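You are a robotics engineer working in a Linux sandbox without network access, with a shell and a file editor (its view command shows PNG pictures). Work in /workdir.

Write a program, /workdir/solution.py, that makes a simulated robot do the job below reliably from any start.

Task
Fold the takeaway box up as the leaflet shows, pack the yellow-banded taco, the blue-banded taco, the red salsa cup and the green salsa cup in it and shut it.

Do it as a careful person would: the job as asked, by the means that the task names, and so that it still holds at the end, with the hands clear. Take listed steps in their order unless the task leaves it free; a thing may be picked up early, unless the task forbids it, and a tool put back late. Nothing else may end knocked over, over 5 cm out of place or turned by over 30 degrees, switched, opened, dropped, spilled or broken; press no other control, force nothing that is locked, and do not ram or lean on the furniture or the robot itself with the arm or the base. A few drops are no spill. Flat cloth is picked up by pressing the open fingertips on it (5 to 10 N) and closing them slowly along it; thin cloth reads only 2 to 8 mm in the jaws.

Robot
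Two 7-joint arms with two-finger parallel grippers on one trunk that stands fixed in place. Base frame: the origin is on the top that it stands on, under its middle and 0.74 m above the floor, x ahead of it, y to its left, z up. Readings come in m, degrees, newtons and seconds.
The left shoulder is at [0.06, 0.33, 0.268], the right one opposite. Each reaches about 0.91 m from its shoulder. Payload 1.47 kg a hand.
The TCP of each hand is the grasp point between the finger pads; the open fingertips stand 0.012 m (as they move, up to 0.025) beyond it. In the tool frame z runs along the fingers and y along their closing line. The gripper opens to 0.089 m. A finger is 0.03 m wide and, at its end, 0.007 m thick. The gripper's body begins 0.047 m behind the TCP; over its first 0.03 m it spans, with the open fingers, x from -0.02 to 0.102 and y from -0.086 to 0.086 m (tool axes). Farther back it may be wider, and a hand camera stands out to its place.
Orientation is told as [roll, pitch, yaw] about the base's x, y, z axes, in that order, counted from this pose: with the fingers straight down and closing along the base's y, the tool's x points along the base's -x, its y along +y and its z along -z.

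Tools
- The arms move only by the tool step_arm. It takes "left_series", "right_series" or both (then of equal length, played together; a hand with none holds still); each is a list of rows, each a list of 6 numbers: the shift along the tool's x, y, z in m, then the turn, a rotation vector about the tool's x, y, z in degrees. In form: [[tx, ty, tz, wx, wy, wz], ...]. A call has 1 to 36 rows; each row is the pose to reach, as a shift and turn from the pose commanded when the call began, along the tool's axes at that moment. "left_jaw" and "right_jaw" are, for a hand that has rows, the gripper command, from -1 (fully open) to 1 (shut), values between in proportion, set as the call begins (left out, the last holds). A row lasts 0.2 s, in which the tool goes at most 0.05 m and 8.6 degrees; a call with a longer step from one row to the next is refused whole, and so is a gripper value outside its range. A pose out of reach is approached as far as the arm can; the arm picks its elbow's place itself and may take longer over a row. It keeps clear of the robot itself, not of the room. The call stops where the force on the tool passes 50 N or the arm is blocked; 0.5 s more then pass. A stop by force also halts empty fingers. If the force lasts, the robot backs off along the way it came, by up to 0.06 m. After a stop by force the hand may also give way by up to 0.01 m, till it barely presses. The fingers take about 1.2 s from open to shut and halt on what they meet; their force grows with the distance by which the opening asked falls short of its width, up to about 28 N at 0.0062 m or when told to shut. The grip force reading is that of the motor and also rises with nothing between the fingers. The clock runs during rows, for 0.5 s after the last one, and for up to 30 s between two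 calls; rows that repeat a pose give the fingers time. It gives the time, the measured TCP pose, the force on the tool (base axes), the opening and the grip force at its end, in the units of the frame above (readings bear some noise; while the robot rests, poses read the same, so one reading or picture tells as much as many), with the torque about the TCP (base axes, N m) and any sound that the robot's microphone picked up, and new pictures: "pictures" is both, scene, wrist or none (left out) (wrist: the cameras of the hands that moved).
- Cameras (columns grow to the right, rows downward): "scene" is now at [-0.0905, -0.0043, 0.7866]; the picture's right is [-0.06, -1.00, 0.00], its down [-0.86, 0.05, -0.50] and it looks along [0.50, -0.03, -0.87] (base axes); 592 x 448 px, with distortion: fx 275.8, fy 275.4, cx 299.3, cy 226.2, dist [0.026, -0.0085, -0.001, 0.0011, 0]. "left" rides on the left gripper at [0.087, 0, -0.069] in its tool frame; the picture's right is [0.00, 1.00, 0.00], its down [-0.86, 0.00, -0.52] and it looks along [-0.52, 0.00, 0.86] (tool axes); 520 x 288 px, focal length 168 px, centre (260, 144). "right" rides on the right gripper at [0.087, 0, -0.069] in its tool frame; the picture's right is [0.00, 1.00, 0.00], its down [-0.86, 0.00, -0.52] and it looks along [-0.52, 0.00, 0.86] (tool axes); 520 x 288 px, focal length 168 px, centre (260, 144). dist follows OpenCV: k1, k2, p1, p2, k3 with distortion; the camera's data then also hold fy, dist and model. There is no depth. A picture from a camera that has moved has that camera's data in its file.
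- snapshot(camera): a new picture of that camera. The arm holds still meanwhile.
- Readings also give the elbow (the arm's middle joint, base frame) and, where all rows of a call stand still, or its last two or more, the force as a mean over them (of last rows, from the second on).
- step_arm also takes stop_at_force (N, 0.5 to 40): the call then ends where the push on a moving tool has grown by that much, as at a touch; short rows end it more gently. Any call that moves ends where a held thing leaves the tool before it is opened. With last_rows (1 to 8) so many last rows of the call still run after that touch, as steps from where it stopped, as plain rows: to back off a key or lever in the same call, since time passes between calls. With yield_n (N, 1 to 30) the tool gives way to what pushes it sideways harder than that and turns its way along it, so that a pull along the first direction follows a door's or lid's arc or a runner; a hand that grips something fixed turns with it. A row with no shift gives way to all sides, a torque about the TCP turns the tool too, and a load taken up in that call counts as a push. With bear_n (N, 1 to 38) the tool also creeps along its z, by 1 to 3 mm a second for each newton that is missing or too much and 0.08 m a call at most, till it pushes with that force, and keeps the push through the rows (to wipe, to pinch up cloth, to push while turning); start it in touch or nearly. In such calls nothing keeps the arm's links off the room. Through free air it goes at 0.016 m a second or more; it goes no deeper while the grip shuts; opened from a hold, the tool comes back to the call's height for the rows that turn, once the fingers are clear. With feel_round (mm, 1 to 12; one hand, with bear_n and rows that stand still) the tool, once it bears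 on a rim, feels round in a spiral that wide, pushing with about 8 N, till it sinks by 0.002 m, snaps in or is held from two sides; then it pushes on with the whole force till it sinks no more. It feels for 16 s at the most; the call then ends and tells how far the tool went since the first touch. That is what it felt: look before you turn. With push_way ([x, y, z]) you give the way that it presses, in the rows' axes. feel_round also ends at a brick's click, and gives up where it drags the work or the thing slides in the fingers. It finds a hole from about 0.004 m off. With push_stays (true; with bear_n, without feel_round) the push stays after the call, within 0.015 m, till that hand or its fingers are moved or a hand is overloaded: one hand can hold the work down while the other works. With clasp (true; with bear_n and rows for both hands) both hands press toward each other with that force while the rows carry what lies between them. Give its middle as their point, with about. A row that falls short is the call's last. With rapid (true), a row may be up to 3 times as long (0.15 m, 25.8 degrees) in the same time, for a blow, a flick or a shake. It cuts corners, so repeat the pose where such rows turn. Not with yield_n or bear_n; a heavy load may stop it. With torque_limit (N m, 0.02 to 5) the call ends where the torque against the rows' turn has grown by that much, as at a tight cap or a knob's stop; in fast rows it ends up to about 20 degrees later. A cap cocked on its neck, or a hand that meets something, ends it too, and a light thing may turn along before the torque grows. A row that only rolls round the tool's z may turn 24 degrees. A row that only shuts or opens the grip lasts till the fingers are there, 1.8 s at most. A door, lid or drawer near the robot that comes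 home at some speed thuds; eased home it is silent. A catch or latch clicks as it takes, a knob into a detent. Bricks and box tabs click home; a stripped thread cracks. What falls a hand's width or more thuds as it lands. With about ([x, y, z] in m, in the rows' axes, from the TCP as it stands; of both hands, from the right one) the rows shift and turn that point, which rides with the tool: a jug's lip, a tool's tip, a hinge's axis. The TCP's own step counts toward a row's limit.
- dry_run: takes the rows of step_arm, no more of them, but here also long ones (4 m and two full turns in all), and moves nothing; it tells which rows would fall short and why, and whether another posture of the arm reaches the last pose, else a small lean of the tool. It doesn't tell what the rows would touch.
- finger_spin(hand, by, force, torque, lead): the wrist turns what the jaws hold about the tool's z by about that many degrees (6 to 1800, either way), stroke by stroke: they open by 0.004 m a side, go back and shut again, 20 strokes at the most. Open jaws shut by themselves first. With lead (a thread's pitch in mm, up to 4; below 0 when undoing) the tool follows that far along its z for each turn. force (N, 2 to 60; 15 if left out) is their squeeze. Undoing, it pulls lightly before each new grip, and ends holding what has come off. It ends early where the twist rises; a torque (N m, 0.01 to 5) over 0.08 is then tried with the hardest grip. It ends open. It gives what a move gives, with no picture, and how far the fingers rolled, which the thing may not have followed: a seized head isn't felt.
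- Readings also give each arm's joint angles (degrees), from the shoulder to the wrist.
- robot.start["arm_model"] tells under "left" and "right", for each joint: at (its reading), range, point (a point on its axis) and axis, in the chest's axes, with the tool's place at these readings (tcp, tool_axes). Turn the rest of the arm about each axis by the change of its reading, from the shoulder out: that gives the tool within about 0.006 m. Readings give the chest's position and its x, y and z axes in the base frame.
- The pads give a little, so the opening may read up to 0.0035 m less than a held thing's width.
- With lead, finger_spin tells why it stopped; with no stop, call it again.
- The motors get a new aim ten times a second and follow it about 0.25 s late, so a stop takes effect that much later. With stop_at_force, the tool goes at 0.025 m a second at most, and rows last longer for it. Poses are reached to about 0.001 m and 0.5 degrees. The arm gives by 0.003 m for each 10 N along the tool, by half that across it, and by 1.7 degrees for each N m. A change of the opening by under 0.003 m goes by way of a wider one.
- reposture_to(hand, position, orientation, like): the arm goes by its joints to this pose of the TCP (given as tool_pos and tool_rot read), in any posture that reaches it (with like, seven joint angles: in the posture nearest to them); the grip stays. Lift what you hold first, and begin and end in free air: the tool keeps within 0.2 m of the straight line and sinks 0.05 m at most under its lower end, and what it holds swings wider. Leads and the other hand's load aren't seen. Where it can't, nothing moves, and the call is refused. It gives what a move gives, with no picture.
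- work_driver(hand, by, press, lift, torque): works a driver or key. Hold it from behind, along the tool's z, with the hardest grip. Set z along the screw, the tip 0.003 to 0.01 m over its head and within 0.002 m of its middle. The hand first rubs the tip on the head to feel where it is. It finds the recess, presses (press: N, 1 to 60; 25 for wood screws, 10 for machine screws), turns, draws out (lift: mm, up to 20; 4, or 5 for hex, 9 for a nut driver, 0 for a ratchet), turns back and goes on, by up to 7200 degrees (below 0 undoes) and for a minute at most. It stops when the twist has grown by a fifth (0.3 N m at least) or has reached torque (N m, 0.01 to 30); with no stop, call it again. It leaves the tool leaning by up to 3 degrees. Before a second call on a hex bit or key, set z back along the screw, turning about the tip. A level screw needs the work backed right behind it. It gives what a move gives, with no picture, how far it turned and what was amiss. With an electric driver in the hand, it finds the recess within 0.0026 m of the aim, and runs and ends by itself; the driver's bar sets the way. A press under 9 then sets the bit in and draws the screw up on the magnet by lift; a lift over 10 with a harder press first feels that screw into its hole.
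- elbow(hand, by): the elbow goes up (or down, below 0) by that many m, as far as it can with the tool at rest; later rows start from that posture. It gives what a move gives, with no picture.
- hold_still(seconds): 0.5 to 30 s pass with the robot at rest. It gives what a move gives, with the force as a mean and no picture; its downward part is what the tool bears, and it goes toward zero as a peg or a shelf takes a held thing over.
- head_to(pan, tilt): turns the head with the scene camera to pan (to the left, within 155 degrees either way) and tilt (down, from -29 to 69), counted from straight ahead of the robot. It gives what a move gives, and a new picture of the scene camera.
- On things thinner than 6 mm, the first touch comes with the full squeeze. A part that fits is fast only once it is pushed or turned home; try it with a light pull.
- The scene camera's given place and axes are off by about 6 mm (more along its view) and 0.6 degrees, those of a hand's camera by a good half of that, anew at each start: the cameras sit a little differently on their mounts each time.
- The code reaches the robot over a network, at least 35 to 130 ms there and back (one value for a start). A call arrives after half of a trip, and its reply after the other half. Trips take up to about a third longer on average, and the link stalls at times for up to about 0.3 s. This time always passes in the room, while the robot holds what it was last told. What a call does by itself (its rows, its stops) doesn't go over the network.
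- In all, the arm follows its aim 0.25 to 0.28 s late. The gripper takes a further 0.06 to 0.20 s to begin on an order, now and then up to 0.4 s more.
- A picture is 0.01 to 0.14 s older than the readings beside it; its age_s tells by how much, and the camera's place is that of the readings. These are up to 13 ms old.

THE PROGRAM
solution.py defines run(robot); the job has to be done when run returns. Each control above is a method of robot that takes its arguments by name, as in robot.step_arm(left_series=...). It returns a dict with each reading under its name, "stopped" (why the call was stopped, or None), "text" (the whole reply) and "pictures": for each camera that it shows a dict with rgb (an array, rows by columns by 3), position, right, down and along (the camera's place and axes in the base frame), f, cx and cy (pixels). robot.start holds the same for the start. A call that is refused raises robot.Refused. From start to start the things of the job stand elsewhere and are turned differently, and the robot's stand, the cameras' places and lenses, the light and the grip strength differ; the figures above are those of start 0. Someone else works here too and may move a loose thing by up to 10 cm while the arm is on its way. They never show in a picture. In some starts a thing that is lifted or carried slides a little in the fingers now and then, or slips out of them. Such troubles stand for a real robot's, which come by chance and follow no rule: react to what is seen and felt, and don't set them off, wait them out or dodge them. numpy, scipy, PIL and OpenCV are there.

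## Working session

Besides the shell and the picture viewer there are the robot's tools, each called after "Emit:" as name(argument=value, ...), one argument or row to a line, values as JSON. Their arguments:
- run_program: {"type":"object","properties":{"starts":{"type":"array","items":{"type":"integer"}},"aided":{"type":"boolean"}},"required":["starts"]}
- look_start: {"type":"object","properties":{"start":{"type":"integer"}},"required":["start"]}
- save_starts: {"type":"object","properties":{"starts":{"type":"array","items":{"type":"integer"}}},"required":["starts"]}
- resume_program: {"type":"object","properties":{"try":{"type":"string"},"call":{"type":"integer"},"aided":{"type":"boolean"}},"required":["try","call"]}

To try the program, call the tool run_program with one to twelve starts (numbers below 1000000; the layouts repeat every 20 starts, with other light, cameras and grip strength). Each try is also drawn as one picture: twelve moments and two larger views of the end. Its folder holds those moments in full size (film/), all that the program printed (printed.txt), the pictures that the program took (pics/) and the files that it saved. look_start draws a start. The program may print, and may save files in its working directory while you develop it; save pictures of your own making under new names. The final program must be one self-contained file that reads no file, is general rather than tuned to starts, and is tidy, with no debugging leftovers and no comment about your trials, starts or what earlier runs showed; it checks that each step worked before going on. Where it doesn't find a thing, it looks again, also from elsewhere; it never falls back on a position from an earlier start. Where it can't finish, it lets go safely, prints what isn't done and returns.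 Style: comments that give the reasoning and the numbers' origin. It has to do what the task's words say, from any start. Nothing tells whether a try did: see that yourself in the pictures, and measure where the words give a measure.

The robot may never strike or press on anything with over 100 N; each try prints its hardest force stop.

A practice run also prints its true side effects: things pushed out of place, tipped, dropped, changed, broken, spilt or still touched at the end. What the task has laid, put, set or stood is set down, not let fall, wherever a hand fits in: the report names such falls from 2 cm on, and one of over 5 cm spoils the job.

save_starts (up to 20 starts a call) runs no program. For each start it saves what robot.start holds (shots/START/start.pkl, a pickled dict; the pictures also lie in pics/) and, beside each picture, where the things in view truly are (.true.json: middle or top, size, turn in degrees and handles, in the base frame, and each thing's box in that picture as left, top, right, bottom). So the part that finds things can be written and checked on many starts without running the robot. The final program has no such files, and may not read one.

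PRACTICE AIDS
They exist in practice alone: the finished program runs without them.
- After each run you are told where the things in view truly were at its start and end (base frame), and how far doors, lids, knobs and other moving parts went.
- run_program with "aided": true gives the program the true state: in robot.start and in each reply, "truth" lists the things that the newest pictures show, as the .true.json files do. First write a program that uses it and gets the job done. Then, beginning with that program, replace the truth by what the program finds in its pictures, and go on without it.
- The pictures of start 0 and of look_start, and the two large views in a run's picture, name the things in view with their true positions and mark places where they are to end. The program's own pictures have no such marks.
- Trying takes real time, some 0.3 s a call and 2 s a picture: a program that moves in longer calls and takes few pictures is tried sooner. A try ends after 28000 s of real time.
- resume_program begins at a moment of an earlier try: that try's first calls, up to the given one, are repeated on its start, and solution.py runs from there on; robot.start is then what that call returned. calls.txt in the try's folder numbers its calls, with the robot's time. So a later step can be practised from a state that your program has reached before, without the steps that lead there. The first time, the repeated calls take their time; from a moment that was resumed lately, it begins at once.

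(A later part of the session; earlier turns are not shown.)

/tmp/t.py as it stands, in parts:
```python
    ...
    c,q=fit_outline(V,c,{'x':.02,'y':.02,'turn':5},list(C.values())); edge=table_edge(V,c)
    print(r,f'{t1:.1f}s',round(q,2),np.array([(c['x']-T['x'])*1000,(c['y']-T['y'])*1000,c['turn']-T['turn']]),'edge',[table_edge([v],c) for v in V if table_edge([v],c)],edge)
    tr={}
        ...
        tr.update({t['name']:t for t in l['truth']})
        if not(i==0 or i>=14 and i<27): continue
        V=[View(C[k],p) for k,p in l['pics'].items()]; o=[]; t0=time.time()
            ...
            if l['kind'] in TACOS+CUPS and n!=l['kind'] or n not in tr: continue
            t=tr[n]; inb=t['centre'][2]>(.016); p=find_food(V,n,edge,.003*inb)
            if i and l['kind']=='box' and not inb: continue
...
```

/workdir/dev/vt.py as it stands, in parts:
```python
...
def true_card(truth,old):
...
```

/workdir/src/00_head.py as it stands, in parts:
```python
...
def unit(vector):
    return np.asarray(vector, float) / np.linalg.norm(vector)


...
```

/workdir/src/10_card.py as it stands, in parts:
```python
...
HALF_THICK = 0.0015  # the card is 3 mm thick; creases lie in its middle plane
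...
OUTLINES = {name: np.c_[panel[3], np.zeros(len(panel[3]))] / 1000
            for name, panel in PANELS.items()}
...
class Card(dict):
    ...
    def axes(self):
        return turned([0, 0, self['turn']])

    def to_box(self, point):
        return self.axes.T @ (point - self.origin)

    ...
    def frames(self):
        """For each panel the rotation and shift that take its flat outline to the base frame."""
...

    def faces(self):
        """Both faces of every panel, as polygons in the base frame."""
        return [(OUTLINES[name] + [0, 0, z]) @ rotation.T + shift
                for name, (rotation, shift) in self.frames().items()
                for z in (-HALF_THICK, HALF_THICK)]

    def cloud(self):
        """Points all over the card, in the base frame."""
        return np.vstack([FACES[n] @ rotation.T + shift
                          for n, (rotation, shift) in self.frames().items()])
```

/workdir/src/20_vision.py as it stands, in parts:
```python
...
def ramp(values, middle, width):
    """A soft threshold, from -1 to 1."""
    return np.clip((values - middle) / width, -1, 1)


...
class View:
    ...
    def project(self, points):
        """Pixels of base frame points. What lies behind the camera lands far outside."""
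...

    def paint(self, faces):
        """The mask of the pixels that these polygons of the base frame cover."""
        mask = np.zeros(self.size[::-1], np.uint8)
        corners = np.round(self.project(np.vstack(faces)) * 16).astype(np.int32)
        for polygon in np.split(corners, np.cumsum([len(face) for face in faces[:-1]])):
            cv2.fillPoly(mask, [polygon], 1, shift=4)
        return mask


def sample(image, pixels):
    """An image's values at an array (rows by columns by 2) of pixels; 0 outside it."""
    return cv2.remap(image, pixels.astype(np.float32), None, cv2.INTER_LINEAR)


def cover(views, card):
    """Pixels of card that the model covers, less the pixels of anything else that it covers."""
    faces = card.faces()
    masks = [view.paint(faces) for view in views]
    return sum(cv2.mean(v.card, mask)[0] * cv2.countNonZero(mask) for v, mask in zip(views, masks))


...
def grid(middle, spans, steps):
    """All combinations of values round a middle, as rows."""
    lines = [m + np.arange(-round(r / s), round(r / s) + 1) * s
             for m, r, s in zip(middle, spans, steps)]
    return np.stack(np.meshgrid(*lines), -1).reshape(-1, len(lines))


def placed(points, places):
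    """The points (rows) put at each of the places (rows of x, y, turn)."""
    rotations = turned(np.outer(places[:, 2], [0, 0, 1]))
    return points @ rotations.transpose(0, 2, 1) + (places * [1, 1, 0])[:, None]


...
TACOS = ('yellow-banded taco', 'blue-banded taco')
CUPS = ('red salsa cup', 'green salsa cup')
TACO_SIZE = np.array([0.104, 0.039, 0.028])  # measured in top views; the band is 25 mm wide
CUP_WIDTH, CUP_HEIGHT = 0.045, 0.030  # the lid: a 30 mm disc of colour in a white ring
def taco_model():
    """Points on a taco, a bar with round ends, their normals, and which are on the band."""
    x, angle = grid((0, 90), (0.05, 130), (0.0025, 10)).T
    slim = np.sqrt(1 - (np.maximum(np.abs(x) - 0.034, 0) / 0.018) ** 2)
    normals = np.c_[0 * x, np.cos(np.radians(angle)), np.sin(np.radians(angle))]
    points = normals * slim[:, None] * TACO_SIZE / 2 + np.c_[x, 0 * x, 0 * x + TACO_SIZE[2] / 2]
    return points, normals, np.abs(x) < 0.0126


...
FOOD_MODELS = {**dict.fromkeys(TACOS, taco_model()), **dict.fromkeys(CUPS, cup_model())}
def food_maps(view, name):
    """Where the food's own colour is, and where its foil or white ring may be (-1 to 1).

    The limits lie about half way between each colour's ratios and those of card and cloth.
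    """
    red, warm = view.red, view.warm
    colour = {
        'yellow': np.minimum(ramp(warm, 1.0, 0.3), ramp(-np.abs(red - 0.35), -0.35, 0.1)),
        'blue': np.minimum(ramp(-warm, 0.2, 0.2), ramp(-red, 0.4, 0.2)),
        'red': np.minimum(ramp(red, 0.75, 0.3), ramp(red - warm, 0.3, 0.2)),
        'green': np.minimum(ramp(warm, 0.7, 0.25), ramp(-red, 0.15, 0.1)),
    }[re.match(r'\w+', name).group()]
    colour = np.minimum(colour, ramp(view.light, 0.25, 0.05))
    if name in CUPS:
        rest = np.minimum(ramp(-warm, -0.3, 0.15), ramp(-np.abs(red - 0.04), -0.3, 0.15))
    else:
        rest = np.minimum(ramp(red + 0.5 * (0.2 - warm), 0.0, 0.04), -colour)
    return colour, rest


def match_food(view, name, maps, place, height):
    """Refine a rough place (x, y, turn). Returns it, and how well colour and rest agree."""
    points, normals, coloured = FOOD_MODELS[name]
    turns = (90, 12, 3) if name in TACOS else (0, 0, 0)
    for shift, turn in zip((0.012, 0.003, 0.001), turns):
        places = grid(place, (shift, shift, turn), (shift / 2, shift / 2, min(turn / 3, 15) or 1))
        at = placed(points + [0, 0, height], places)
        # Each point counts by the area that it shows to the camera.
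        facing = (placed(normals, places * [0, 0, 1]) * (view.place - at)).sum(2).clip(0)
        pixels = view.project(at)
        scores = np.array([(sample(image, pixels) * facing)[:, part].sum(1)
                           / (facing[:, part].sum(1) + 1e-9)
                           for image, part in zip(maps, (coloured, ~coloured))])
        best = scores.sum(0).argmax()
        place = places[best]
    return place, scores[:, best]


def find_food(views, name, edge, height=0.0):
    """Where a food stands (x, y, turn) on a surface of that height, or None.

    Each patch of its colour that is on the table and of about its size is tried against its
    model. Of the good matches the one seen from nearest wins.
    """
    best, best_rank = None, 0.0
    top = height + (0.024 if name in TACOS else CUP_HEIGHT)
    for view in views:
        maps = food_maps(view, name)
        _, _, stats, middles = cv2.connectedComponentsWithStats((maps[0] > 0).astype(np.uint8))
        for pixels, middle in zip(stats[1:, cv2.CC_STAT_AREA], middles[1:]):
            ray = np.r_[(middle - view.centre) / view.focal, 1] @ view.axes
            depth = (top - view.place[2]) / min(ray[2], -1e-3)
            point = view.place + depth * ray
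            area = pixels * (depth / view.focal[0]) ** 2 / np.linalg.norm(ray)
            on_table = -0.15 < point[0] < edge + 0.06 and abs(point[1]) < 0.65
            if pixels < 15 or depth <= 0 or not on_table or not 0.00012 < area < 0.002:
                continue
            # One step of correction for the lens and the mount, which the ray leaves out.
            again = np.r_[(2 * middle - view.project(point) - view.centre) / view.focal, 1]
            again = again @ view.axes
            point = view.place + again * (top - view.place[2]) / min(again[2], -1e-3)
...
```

View /tmp/a.png

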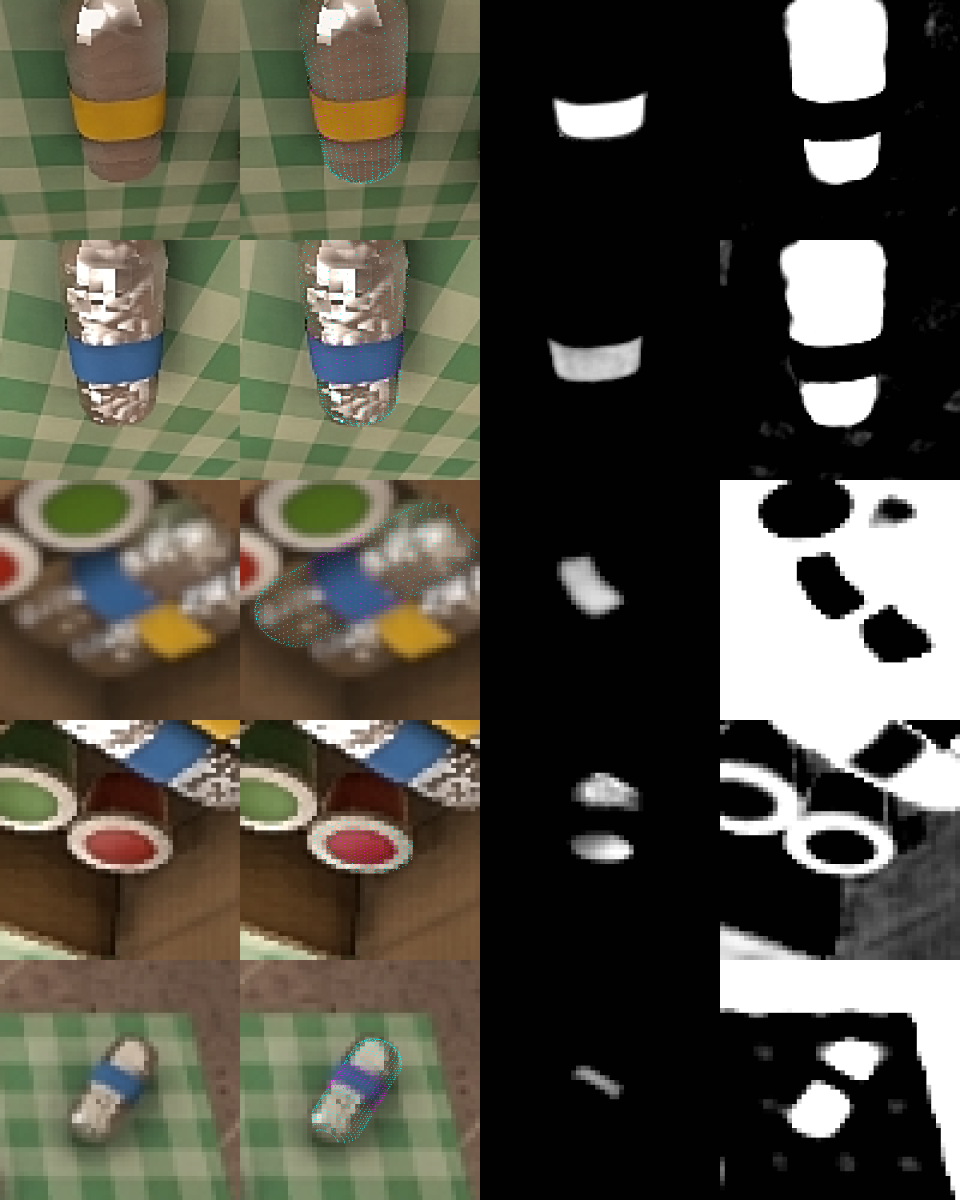

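```bash
cd /workdir; python3 - <<'E'
s=open('src/20_vision.py').read()
a=s.index("    colour = {\n"); b=s.index("    return colour, rest")
s=s[:a]+'''    colour = {
        'yellow': np.minimum(ramp(warm, 0.8, 0.15), ramp(-np.abs(red - 0.28), -0.25, 0.1)),
        'blue': np.minimum(ramp(-warm, 0.08, 0.1), ramp(-red, 0.15, 0.1)),
        'red': np.minimum(ramp(red, 0.35, 0.1), ramp(red - warm, 0.25, 0.1)),
        'green': np.minimum(ramp(warm, 0.52, 0.08), ramp(-red, 0.12, 0.08)),
    }[re.match(r'\\w+', name).group()]
    colour = np.minimum(colour, ramp(view.light, 0.25, 0.05))
    # Foil and ring are grey or white: less warm than card and less green than the cloth.
    rest = np.minimum(ramp(-warm, -0.33, 0.08), -colour)
    rest = np.minimum(rest, ramp(red + 0.5 * (0.2 - warm), 0.0 if name in TACOS else -0.1, 0.04))
'''+s[b:]
s=s.replace("grid((0, 90), (0.05, 130), (0.0025, 10))","grid((0, 90), (0.049, 130), (0.0027, 10))").replace("np.abs(x) < 0.0126","np.abs(x) < 0.012").replace("the band is 25 mm wide","the band is 24 mm wide")
open('src/20_vision.py','w').write(s)
E
sed -i "s/'edge',\[table_edge(\[v\],c) for v in V if table_edge(\[v\],c)\],edge/edge/" /tmp/t.py; python3 /tmp/t.py 067_start0 067_start17 067_start8 067_start6 | grep -v "^2[456] box"
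```

```text
067_start0 2.2s 0.97 [ 0.8  0.7 -0. ] 0.40700000000000014
0 sur 1.1s y[3,0,-1](0.3,0.7,88) b[0,-2,4](0.7,0.6,130) r[1,-1,0](0.9,0.9,102) g[1,-1,0](0.7,0.9,120)
15 yel 0.4s y[1,0,0](0.8,0.8,578)
16 box 0.9s y*[0,-4,1](0.8,0.6,187)
17 blu 0.4s b[1,1,1](0.7,0.8,590)
18 box 0.8s y*[-1,-7,1](0.8,0.5,161) b*[2,-1,7](0.8,0.6,167)
19 box 0.8s y*:- b*[3,-2,12](0.7,0.7,151)
20 red 0.0s r[1,-1,0](1.0,0.9,575)
21 box 0.9s y*[0,-10,15](0.3,0.5,105) b*[3,-1,12](0.7,0.7,147) r*[22,-5,0](0.8,0.4,682)
22 red 0.0s r*[21,4,0](0.6,0.6,638)
23 box 0.8s y*[1,-9,12](0.3,0.5,104) b*[3,-1,11](0.7,0.7,147) r*[18,-12,0](0.8,0.2,138)
24 gre 0.0s g[1,-1,0](0.9,0.9,506)
067_start17 1.2s 0.98 [ 1.2  0.8  0.1] 0.40700000000000014
0 sur 1.0s y[1,3,-2](0.5,0.7,137) b[1,0,2](0.7,0.8,194) r[0,0,0](0.9,0.9,136) g[1,1,0](0.3,0.9,65)
15 yel 0.3s y[1,0,0](0.7,0.9,584)
16 box 0.8s y*[-2,-4,-3](0.6,0.6,181)
17 blu 0.4s b[0,1,0](0.7,0.9,593)
18 box 0.7s y*[-2,-6,-3](0.6,0.7,161) b*[1,-1,6](0.7,0.6,179)
19 box 0.8s y*:- b*[2,-1,7](0.7,0.9,149)
20 red 0.0s r[0,0,0](1.0,0.9,563)
21 box 0.8s y*:- b*[2,-2,10](0.7,0.8,149) r*[1,1,0](0.8,0.9,119)
22 gre 0.0s g[1,0,0](0.9,0.9,522)
23 box 0.8s y*:- b*[4,-3,25](0.6,0.8,136) r*[1,1,0](0.8,0.9,117) g*[1,1,0](0.6,0.9,132)
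067_start8 1.2s 0.98 [-0.8  0.4 -0.1] 0.40600000000000014
0 sur 1.1s y[-5,-1,-10](0.6,0.2,106) b[-1,1,0](0.7,0.8,158) r[0,1,0](1.0,0.9,163) g[1,1,0](0.5,0.9,71)
15 yel 0.2s y[-3,0,1](0.6,0.8,606)
16 box 0.8s y*[-3,-5,1](0.8,0.6,183)
17 blu 0.6s b[37,-157,-24](0.8,0.7,1117)
18 box 0.8s y*[-3,-4,1](0.7,0.6,172) b*[0,-2,5](0.7,0.6,171)
19 box 0.6s y*[-3,-11,10](0.3,0.4,108) b*[0,-3,9](0.7,0.7,153)
20 red 0.0s r[0,1,0](1.0,0.9,532)
21 box 0.6s y*:- b*[1,-2,10](0.7,0.7,148) r*[0,0,0](0.9,0.9,129)
22 gre 0.0s g[0,1,0](0.9,0.8,554)
23 box 0.8s y*[-3,-11,10](0.3,0.4,104) b*[1,-3,15](0.7,0.8,141) r*[0,0,0](0.9,0.9,129) g*[-1,1,0](0.7,0.9,143)
067_start6 1.2s 0.96 [ 0.4 -1.   0.1] 0.3560000000000001
0 sur 0.2s y[0,0,0](0.5,0.6,96) b:- r[0,-1,0](0.9,0.9,126) g[0,0,0](0.4,0.9,62)
```

```bash
cd /workdir; python3 - <<'E'
s=open('src/20_vision.py').read()
s=s[:s.index('def match_food')]+'''def match_food(view, name, maps, place, height):
    """Refine a rough place (x, y, turn). Returns it, and how well colour and rest agree."""
    points, normals, coloured = FOOD_MODELS[name]
    turns = (90, 12, 3) if name in TACOS else (0, 0, 0)
    for shift, turn in zip((0.012, 0.003, 0.001), turns):
        places = grid(place, (shift, shift, turn), (shift / 2, shift / 2, min(turn / 3, 15) or 1))
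        at = placed(points + [0, 0, height], places)
        # Each point counts by the area that it shows to the camera.
        facing = (placed(normals, places * [0, 0, 1]) * (view.place - at)).sum(2).clip(0)
        pixels = view.project(at)
        scores = np.array([(sample(image, pixels) * facing)[:, part].sum(1)
                           / (facing[:, part].sum(1) + 1e-9)
                           for image, part in zip(maps, (coloured, ~coloured))])
        best = scores.sum(0).argmax()
        place = places[best]
    return place, scores[:, best]


def inside(card, point):
    """Whether a point lies over the box's floor, between its walls."""
    return bool((np.abs(card.to_box(np.r_[point[:2], 0])[:2]) < [0.0625, 0.09]).all())


def find_food(views, name, card, edge):
    """Where a food stands (x, y, turn), on the table or in the box, or None.

    Each patch of its colour that is over the table and of about its size (a band or a lid
    shows 2 to 12 square cm) is tried against its model. The good match seen from nearest wins.
    """
    best, best_rank = None, 0.0
    for view in views:
        maps = food_maps(view, name)
        _, _, stats, middles = cv2.connectedComponentsWithStats((maps[0] > 0).astype(np.uint8))
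        for pixels, middle in zip(stats[1:, cv2.CC_STAT_AREA], middles[1:]):
            if pixels < 15:
                continue
            ray = view.ray(middle)
            point = view.place + ray * (0.027 - view.place[2]) / min(ray[2], -1e-3)
            depth = (point - view.place) @ view.axes[2]
            area = pixels * (depth / view.focal[0]) ** 2 * (ray @ view.axes[2])
            on_table = -0.15 < point[0] < edge + 0.04 and abs(point[1]) < 0.65
            # A ray flatter than 25 degrees may pass over the table to things beyond it.
            if ray[2] > -0.42 or not on_table or not 0.00012 < area < 0.0016:
                continue
            clear = 1 - view.paint(card.faces(between=(view.place, point))).astype(np.float32)
            place, scores = match_food(view, name, [image * clear for image in maps],
                                       [*point[:2], 0], 2 * HALF_THICK * inside(card, point))
            rank = scores.mean() ** 3 * math.sqrt(pixels)
            if scores[0] > 0.35 and scores[1] > 0.15 and rank > best_rank:
                best, best_rank = place, rank
                DBG[:] = [scores, pixels]
    return best


'''
s=s.replace('''    def paint(self, faces):
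        """The mask of the pixels that these polygons of the base frame cover."""
        mask = np.zeros(self.size[::-1], np.uint8)
''','''    def ray(self, pixel):
        """The direction of a pixel; two corrections take up the lens and the mount."""
        aim = np.array(pixel, float)
        for _ in range(3):
            ray = unit(np.r_[(aim - self.centre) / self.focal, 1] @ self.axes)
            aim += pixel - self.project(self.place + ray)
        return ray

    def paint(self, faces):
        """The mask of the pixels that these polygons of the base frame cover."""
        mask = np.zeros(self.size[::-1], np.uint8)
        if not faces:
            return mask
''')
open('src/20_vision.py','w').write(s)
s=open('src/10_card.py').read()
a=s.index("    def faces(self):"); b=s.index("    def cloud(self):")
s=s[:a]+'''    def faces(self, between=None):
        """Both faces of every panel (or of those whose plane parts two points), as polygons."""
        return [(OUTLINES[name] + [0, 0, z]) @ rotation.T + shift
                for name, (rotation, shift) in self.frames().items()
                if between is None or np.prod((between - shift) @ rotation[:, 2]) < 0
                for z in (-HALF_THICK, HALF_THICK)]

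'''+s[b:]
open('src/10_card.py','w').write(s)
s=open('/tmp/t.py').read()
s=s.replace("p=find_food(V,n,edge,.003*inb)","p=find_food(V,n,T,edge)").replace("        if not(i==0","        T,_=true_card(l['truth'],T)\n        if not(i==0")
open('/tmp/t.py','w').write(s)
E
python3 /tmp/t.py 067_start0 067_start17 067_start8 067_start6 | grep -v "^2[456] box"
```

```text
067_start0 2.5s 0.97 [ 0.8  0.7 -0. ] 0.40700000000000014
0 sur 1.2s y[2,1,-3](0.5,0.5,67) b[0,-2,4](0.7,0.6,130) r[1,-1,0](0.9,0.9,102) g[1,-1,0](0.7,0.9,120)
15 yel 0.4s y[1,0,0](0.7,0.8,578)
16 box 0.9s y*[0,-4,1](0.8,0.5,187)
17 blu 0.4s b[1,0,0](0.7,0.8,590)
18 box 0.8s y*[-1,-7,1](0.8,0.5,161) b*[2,-1,8](0.8,0.6,167)
19 box 0.9s y*:- b*[3,-2,12](0.7,0.7,151)
20 red 0.0s r[1,-1,0](1.0,0.9,575)
21 box 0.9s y*:- b*[3,-1,12](0.7,0.7,147) r*[18,-3,0](0.9,0.4,682)
22 red 0.1s r*[19,3,0](0.6,0.7,638)
23 box 1.0s y*:- b*[3,-1,12](0.7,0.7,147) r*[16,-9,0](0.8,0.3,138)
24 gre 0.0s g[1,-1,0](0.9,0.9,506)
067_start17 1.3s 0.98 [ 1.2  0.8  0.1] 0.40700000000000014
0 sur 1.1s y[1,3,-2](0.5,0.7,137) b[1,0,3](0.7,0.8,194) r[1,0,0](0.9,0.9,136) g:-
15 yel 0.4s y[1,0,0](0.7,0.9,584)
16 box 0.7s y*[-2,-5,-3](0.6,0.6,181)
17 blu 0.4s b[0,2,0](0.7,0.9,593)
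18 box 0.8s y*[-2,-6,-3](0.6,0.7,161) b*[2,-1,7](0.7,0.6,179)
19 box 0.9s y*:- b*[2,-2,12](0.7,0.8,149)
20 red 0.0s r[1,0,0](1.0,0.9,563)
21 box 0.9s y*:- b*[2,-2,11](0.7,0.8,149) r*[1,2,0](0.8,0.9,119)
22 gre 0.0s g[1,0,0](0.9,0.9,522)
23 box 0.8s y*:- b*[4,-3,25](0.6,0.8,136) r*[1,1,0](0.8,0.9,117) g*[1,1,0](0.6,0.9,132)
067_start8 1.3s 0.98 [-0.8  0.4 -0.1] 0.40600000000000014
0 sur 1.1s y[-2,1,3](0.4,0.5,50) b[-2,1,0](0.7,0.7,158) r[0,0,0](1.0,0.9,163) g[1,1,0](0.5,0.9,71)
15 yel 0.2s y[-2,0,1](0.6,0.8,606)
16 box 0.8s y*[-3,-5,2](0.8,0.6,183)
17 blu 0.6s b[-2,0,2](0.8,0.9,609)
18 box 0.8s y*[-3,-4,1](0.7,0.6,172) b*[0,-2,5](0.7,0.6,171)
19 box 0.8s y*:- b*[0,-3,9](0.7,0.7,153)
20 red 0.1s r[0,1,0](1.0,0.9,532)
21 box 0.8s y*:- b*[0,-2,7](0.7,0.7,148) r*[0,0,0](0.9,0.9,129)
22 gre 0.0s g[0,1,0](0.9,0.8,554)
23 box 0.9s y*:- b*[1,-3,15](0.7,0.8,141) r*[0,1,0](0.9,0.9,129) g*[0,1,0](0.7,0.9,143)
067_start6 1.2s 0.96 [ 0.4 -1.   0.1] 0.3560000000000001
0 sur 0.3s y[0,0,0](0.5,0.6,96) b:- r[0,-1,0](0.9,0.9,126) g[0,0,0](0.4,0.9,62)
```

```bash
cd /workdir; cut -c1-220 dev/mock.py | head -105; tail -25 runs/067_start0/calls.txt | head -5
```

```text
"""kinematic stand-in: python dev/mock.py start [program]; reports joint ranges and clearances per call"""
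import sys,pickle,json,glob,math,copy,os,numpy as np
from scipy.spatial.transform import Rotation as Rot
from scipy.spatial import cKDTree
os.makedirs('/tmp/mock',exist_ok=True)
start=int(sys.argv[1]); src=open(sys.argv[2] if len(sys.argv)>2 else 'solution.py').read()
S=pickle.load(open(f'shots/{start}/start.pkl','rb')); th={}
for f in glob.glob(f'shots/{start}/pics/*.true.json'):
    for t in json.load(open(f))['things']: th[t['name']]=t
basesrc=open('dev/base.py').read()
basesrc+=open('dev/card.py').read()
os.chdir('/tmp/mock'); B={}; exec(basesrc,B); G={'MOCK':True}; exec(src,G)
Kin,rpy2R,R2rpy,reach=B['Kin'],B['rpy2R'],B['R2rpy'],B['reach']
def boxpts(x,y,z,d=.008):
    g=np.stack(np.meshgrid(*[np.linspace(a,b,max(2,int(abs(b-a)/d)+1)) for a,b in (x,y,z)],indexing='ij'),-1)
    m=np.ones(g.shape[:3],bool); m[1:-1,1:-1,1:-1]=False; return g[m]
def cloud(w):
    r=reach(w); P=[]; t=.0245
    for s in (1,-1):
        P.append(boxpts((-.015,.015),(s*w/2,s*(w/2+.006)),(r-.012,r)))
        P.append(boxpts((-.015,.015),(s*w/2,s*(w/2+.014)),(r-.045,r-.012)))
        P.append(boxpts((-.012,.012),(s*w/2,s*(w/2+.042)),(-.075,-.045)))
    P.append(boxpts((-.025,.025),(-.053,.053),(t-.1,t-.062)))
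    P.append(boxpts((-.036,.036),(-.05,.05),(t-.18,t-.1)))
    P.append(boxpts((-.056,-.03),(-.02,.02),(t-.145,t-.107)))
    P.append(boxpts((.073,.112),(-.012,.012),(t-.127,t-.094)))
    P.append(boxpts((.038,.075),(-.005,.005),(t-.15,t-.12)))
    P.append(boxpts((-.036,.036),(-.036,.036),(t-.32,t-.18),.014))
    return np.vstack(P)
def seg(P,a,b):
    t=np.clip((P-a)@(b-a)/((b-a)@(b-a)),0,1); return np.linalg.norm(P-a-t[:,None]*(b-a),axis=1)
import cv2
CP={}
for n,v in B['BLANK'].items():
    o=np.array(v[3]); g=np.stack(np.meshgrid(*[np.arange(o[:,i].min(),o[:,i].max(),6) for i in (0,1)]),-1).reshape(-1,2)
    e=np.vstack([np.linspace(a,c,int(np.linalg.norm(a-c)/4)+2) for a,c in zip(o,np.roll(o,1,0))])
    g=np.vstack([g[[cv2.pointPolygonTest(o.astype(np.float32),(float(x),float(y)),False)>0 for x,y in g]],e]); CP[n]=np.c_[g,0*g[:,0]]/1000
def cardpts(b):
    T=B['card_frames'](b.ang); names=[]; P=[]
    for n,p in CP.items(): P.append((p@T[n][0].T+T[n][1])@b.B.T+b.O); names+=[n]*len(p)
    return np.vstack(P),names
class R:
    class Refused(Exception): pass
    def __init__(s):
        s.start=dict(S,truth=list(th.values())); s.k={h:Kin(S,h) for h in ('left','right')}
        s.q={h:np.radians(S[h+'_joint angles']) for h in s.k}; s.w={h:S[h+'_width'] for h in s.k}
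        s.c={h:(np.array(S[h+'_tool_pos']),rpy2R(S[h+'_tool_rot'])) for h in s.k}; s.t=0; s.n=0; s.sum={}
    def clear(s):
        C={h:s.c[h][0]+cloud(s.w[h])@s.c[h][1].T for h in s.k}; K={h:s.k[h].fk(s.q[h]) for h in s.k}; pts={h:K[h][2] for h in s.k}
        hh=cKDTree(C['left']).query(C['right'])[0].min(); o={'hh':hh}
        fa={h:np.vstack([np.linspace(pts[h][5]+.34*K[h][3][4]*(sg:=np.sign(K[h][3][4]@(pts[h][3]-pts[h][5]))),pts[h][5],24),np.linspace(pts[h][5],pts[h][6]-.097*s.c[h][1][:,2],4),pts[h][5]+np.outer([-.03,.03],K[h][3][5])
        o['arms']=min(cKDTree(fa['left']).query(fa['right'])[0].min()-.09,*[cKDTree(fa[a]).query(C[b])[0].min()-.045 for a,b in (('left','right'),('right','left'))])
        A=np.vstack(list(C.values()))
        o['post']=min(seg(A,np.zeros(3),np.array([-.02,0,.8])).min()-.04,np.linalg.norm(np.maximum(np.abs(A-[.035,0,.05])-[.035,.023,.05],0),axis=1).min())
        o['base']=min(seg(A,np.array([.06,y,0]),np.array([.06,y,.3])).min()-.07 for y in (.33,-.33))
        m=A[:,0]<.405; o['table']=A[m,2].min() if m.any() else 1
        o['jl']=min(np.degrees(np.minimum(s.q[h]-s.k[h].lo,s.k[h].hi-s.q[h])).min() for h in s.k)/1000
        b=getattr(s,'bot',None)
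        if b is not None and b.ang:
            P,names=cardpts(b); T=cKDTree(P)
            for n,f in b.food.items():
                if np.linalg.norm(f[:2]-b.O[:2])<.09: continue
                d=.032*np.r_[B['cs'](f[2]),0]*('taco' in n)+1e-6; c=np.r_[f[:2],.014]
                o['food:'+n[:3]]=seg(A,c-d,c+d).min()-.022; o['cardfood:'+n[:3]]=seg(P,c-d,c+d).min()-.022
            for h in s.k:
                d,i=T.query(fa[h]); j=d.argmin(); o['arm:'+h[0]+names[i[j]]]=d[j]-.045
                cl=cloud(s.w[h]); m=cl[:,2]<-.02; d,i=T.query(C[h][m]); j=d.argmin(); o['body:'+h[0]+names[i[j]]]=d[j]
        return o
    def rep(s,tag,worst,hs):
        s.n+=1; lim={'hh':.015,'arms':.015,'post':.015,'base':.02,'table':-.009,'jl':.008,'err':None}
        bad={k:round(v*1000) for k,v in worst.items() if (v>.002 if k=='err' else v<lim.get(k,.008))}
        if not tag.startswith('T'): bad={k:v for k,v in bad.items() if not k.startswith('body:') and not ('food' in k and tag.startswith('fetch'))}
        for k,v in bad.items(): s.sum[(tag,k)]=min(s.sum.get((tag,k),99),v) if k!='err' else v
        if '-v' in sys.argv: print(s.n,f't={s.t:.0f}',tag,'BAD' if bad else '',bad or '',*[(h[0],np.round(s.c[h][0],3).tolist(),np.degrees(s.q[h]).round().astype(int).tolist()) for h in hs])
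        r={'stopped':None,'text':'','t':s.t,'pictures':{},'truth':[]}
        for h in s.k:
            r.update({h+'_tool_pos':s.c[h][0].tolist(),h+'_tool_rot':R2rpy(s.c[h][1]).tolist(),h+'_force':[0,0,0],h+'_mean force':[0,0,0],h+'_ft_torque':[0,0,0],h+'_width':s.w[h],h+'_grasp_force':0,h+'_joint angles':np.d
        return r
    def step_arm(s,**a):
        hs=[h for h in s.k if h+'_series' in a]; c0=dict(s.c); worst={}; n=len(a[hs[0]+'_series']); assert n<=36
        for h in hs:
            if h+'_jaw' in a: s.w[h]=(1-a[h+'_jaw'])/2*.089
        for i in range(n):
            e=0
            for h in hs:
                r=np.array(a[h+'_series'][i]); p,Rm=c0[h]; new=(p+Rm@r[:3],Rm@Rot.from_rotvec(r[3:],degrees=True).as_matrix())
                assert np.linalg.norm(new[0]-s.c[h][0])<=.0501
                s.c[h]=new; s.q[h]=s.k[h].track(s.q[h],s.c[h]); e=max(e,np.linalg.norm(s.k[h].fk(s.q[h])[0]-new[0]))
            if i%2==0 or i==n-1:
                for k,v in s.clear().items(): worst[k]=min(worst.get(k,9),v)
            worst['err']=max(worst.get('err',0),e)
        s.t+=.2*n+.6
        f=sys._getframe(2)
        pre=''
        while f.f_code.co_name in('<lambda>','go','hold_down','travel','to_watch','review','hold','unhold','bear','press','look','move'): pre=pre or ('T' if f.f_code.co_name=='travel' else ''); f=f.f_back
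        return s.rep(pre+f.f_code.co_name+(':'+str(f.f_lineno) if '-v' in sys.argv or '-l' in sys.argv else ''),worst,hs)
    def reposture_to(s,hand,position,orientation,like=None):
        s.c[hand]=(np.array(position),rpy2R(orientation)); s.q[hand]=s.k[hand].track(np.radians(like),s.c[hand],pull=np.radians(like)); s.t+=3
        return s.rep('repo',s.clear(),[hand])
    def hold_still(s,seconds): s.t+=seconds; return s.rep('still',{},[])
    def snapshot(s,camera): return {'pictures':{},'truth':[]}
r=R(); G['run'](r)
if r.n: print(start,'calls',r.n,'time',round(r.t),*[f'{t}/{k}={v}' for (t,k),v in r.sum.items()])
388 882.8 s step_arm
389 888.0 s step_arm
390 889.3 s step_arm
391 891.7 s step_arm
392 892.5 s step_arm
```

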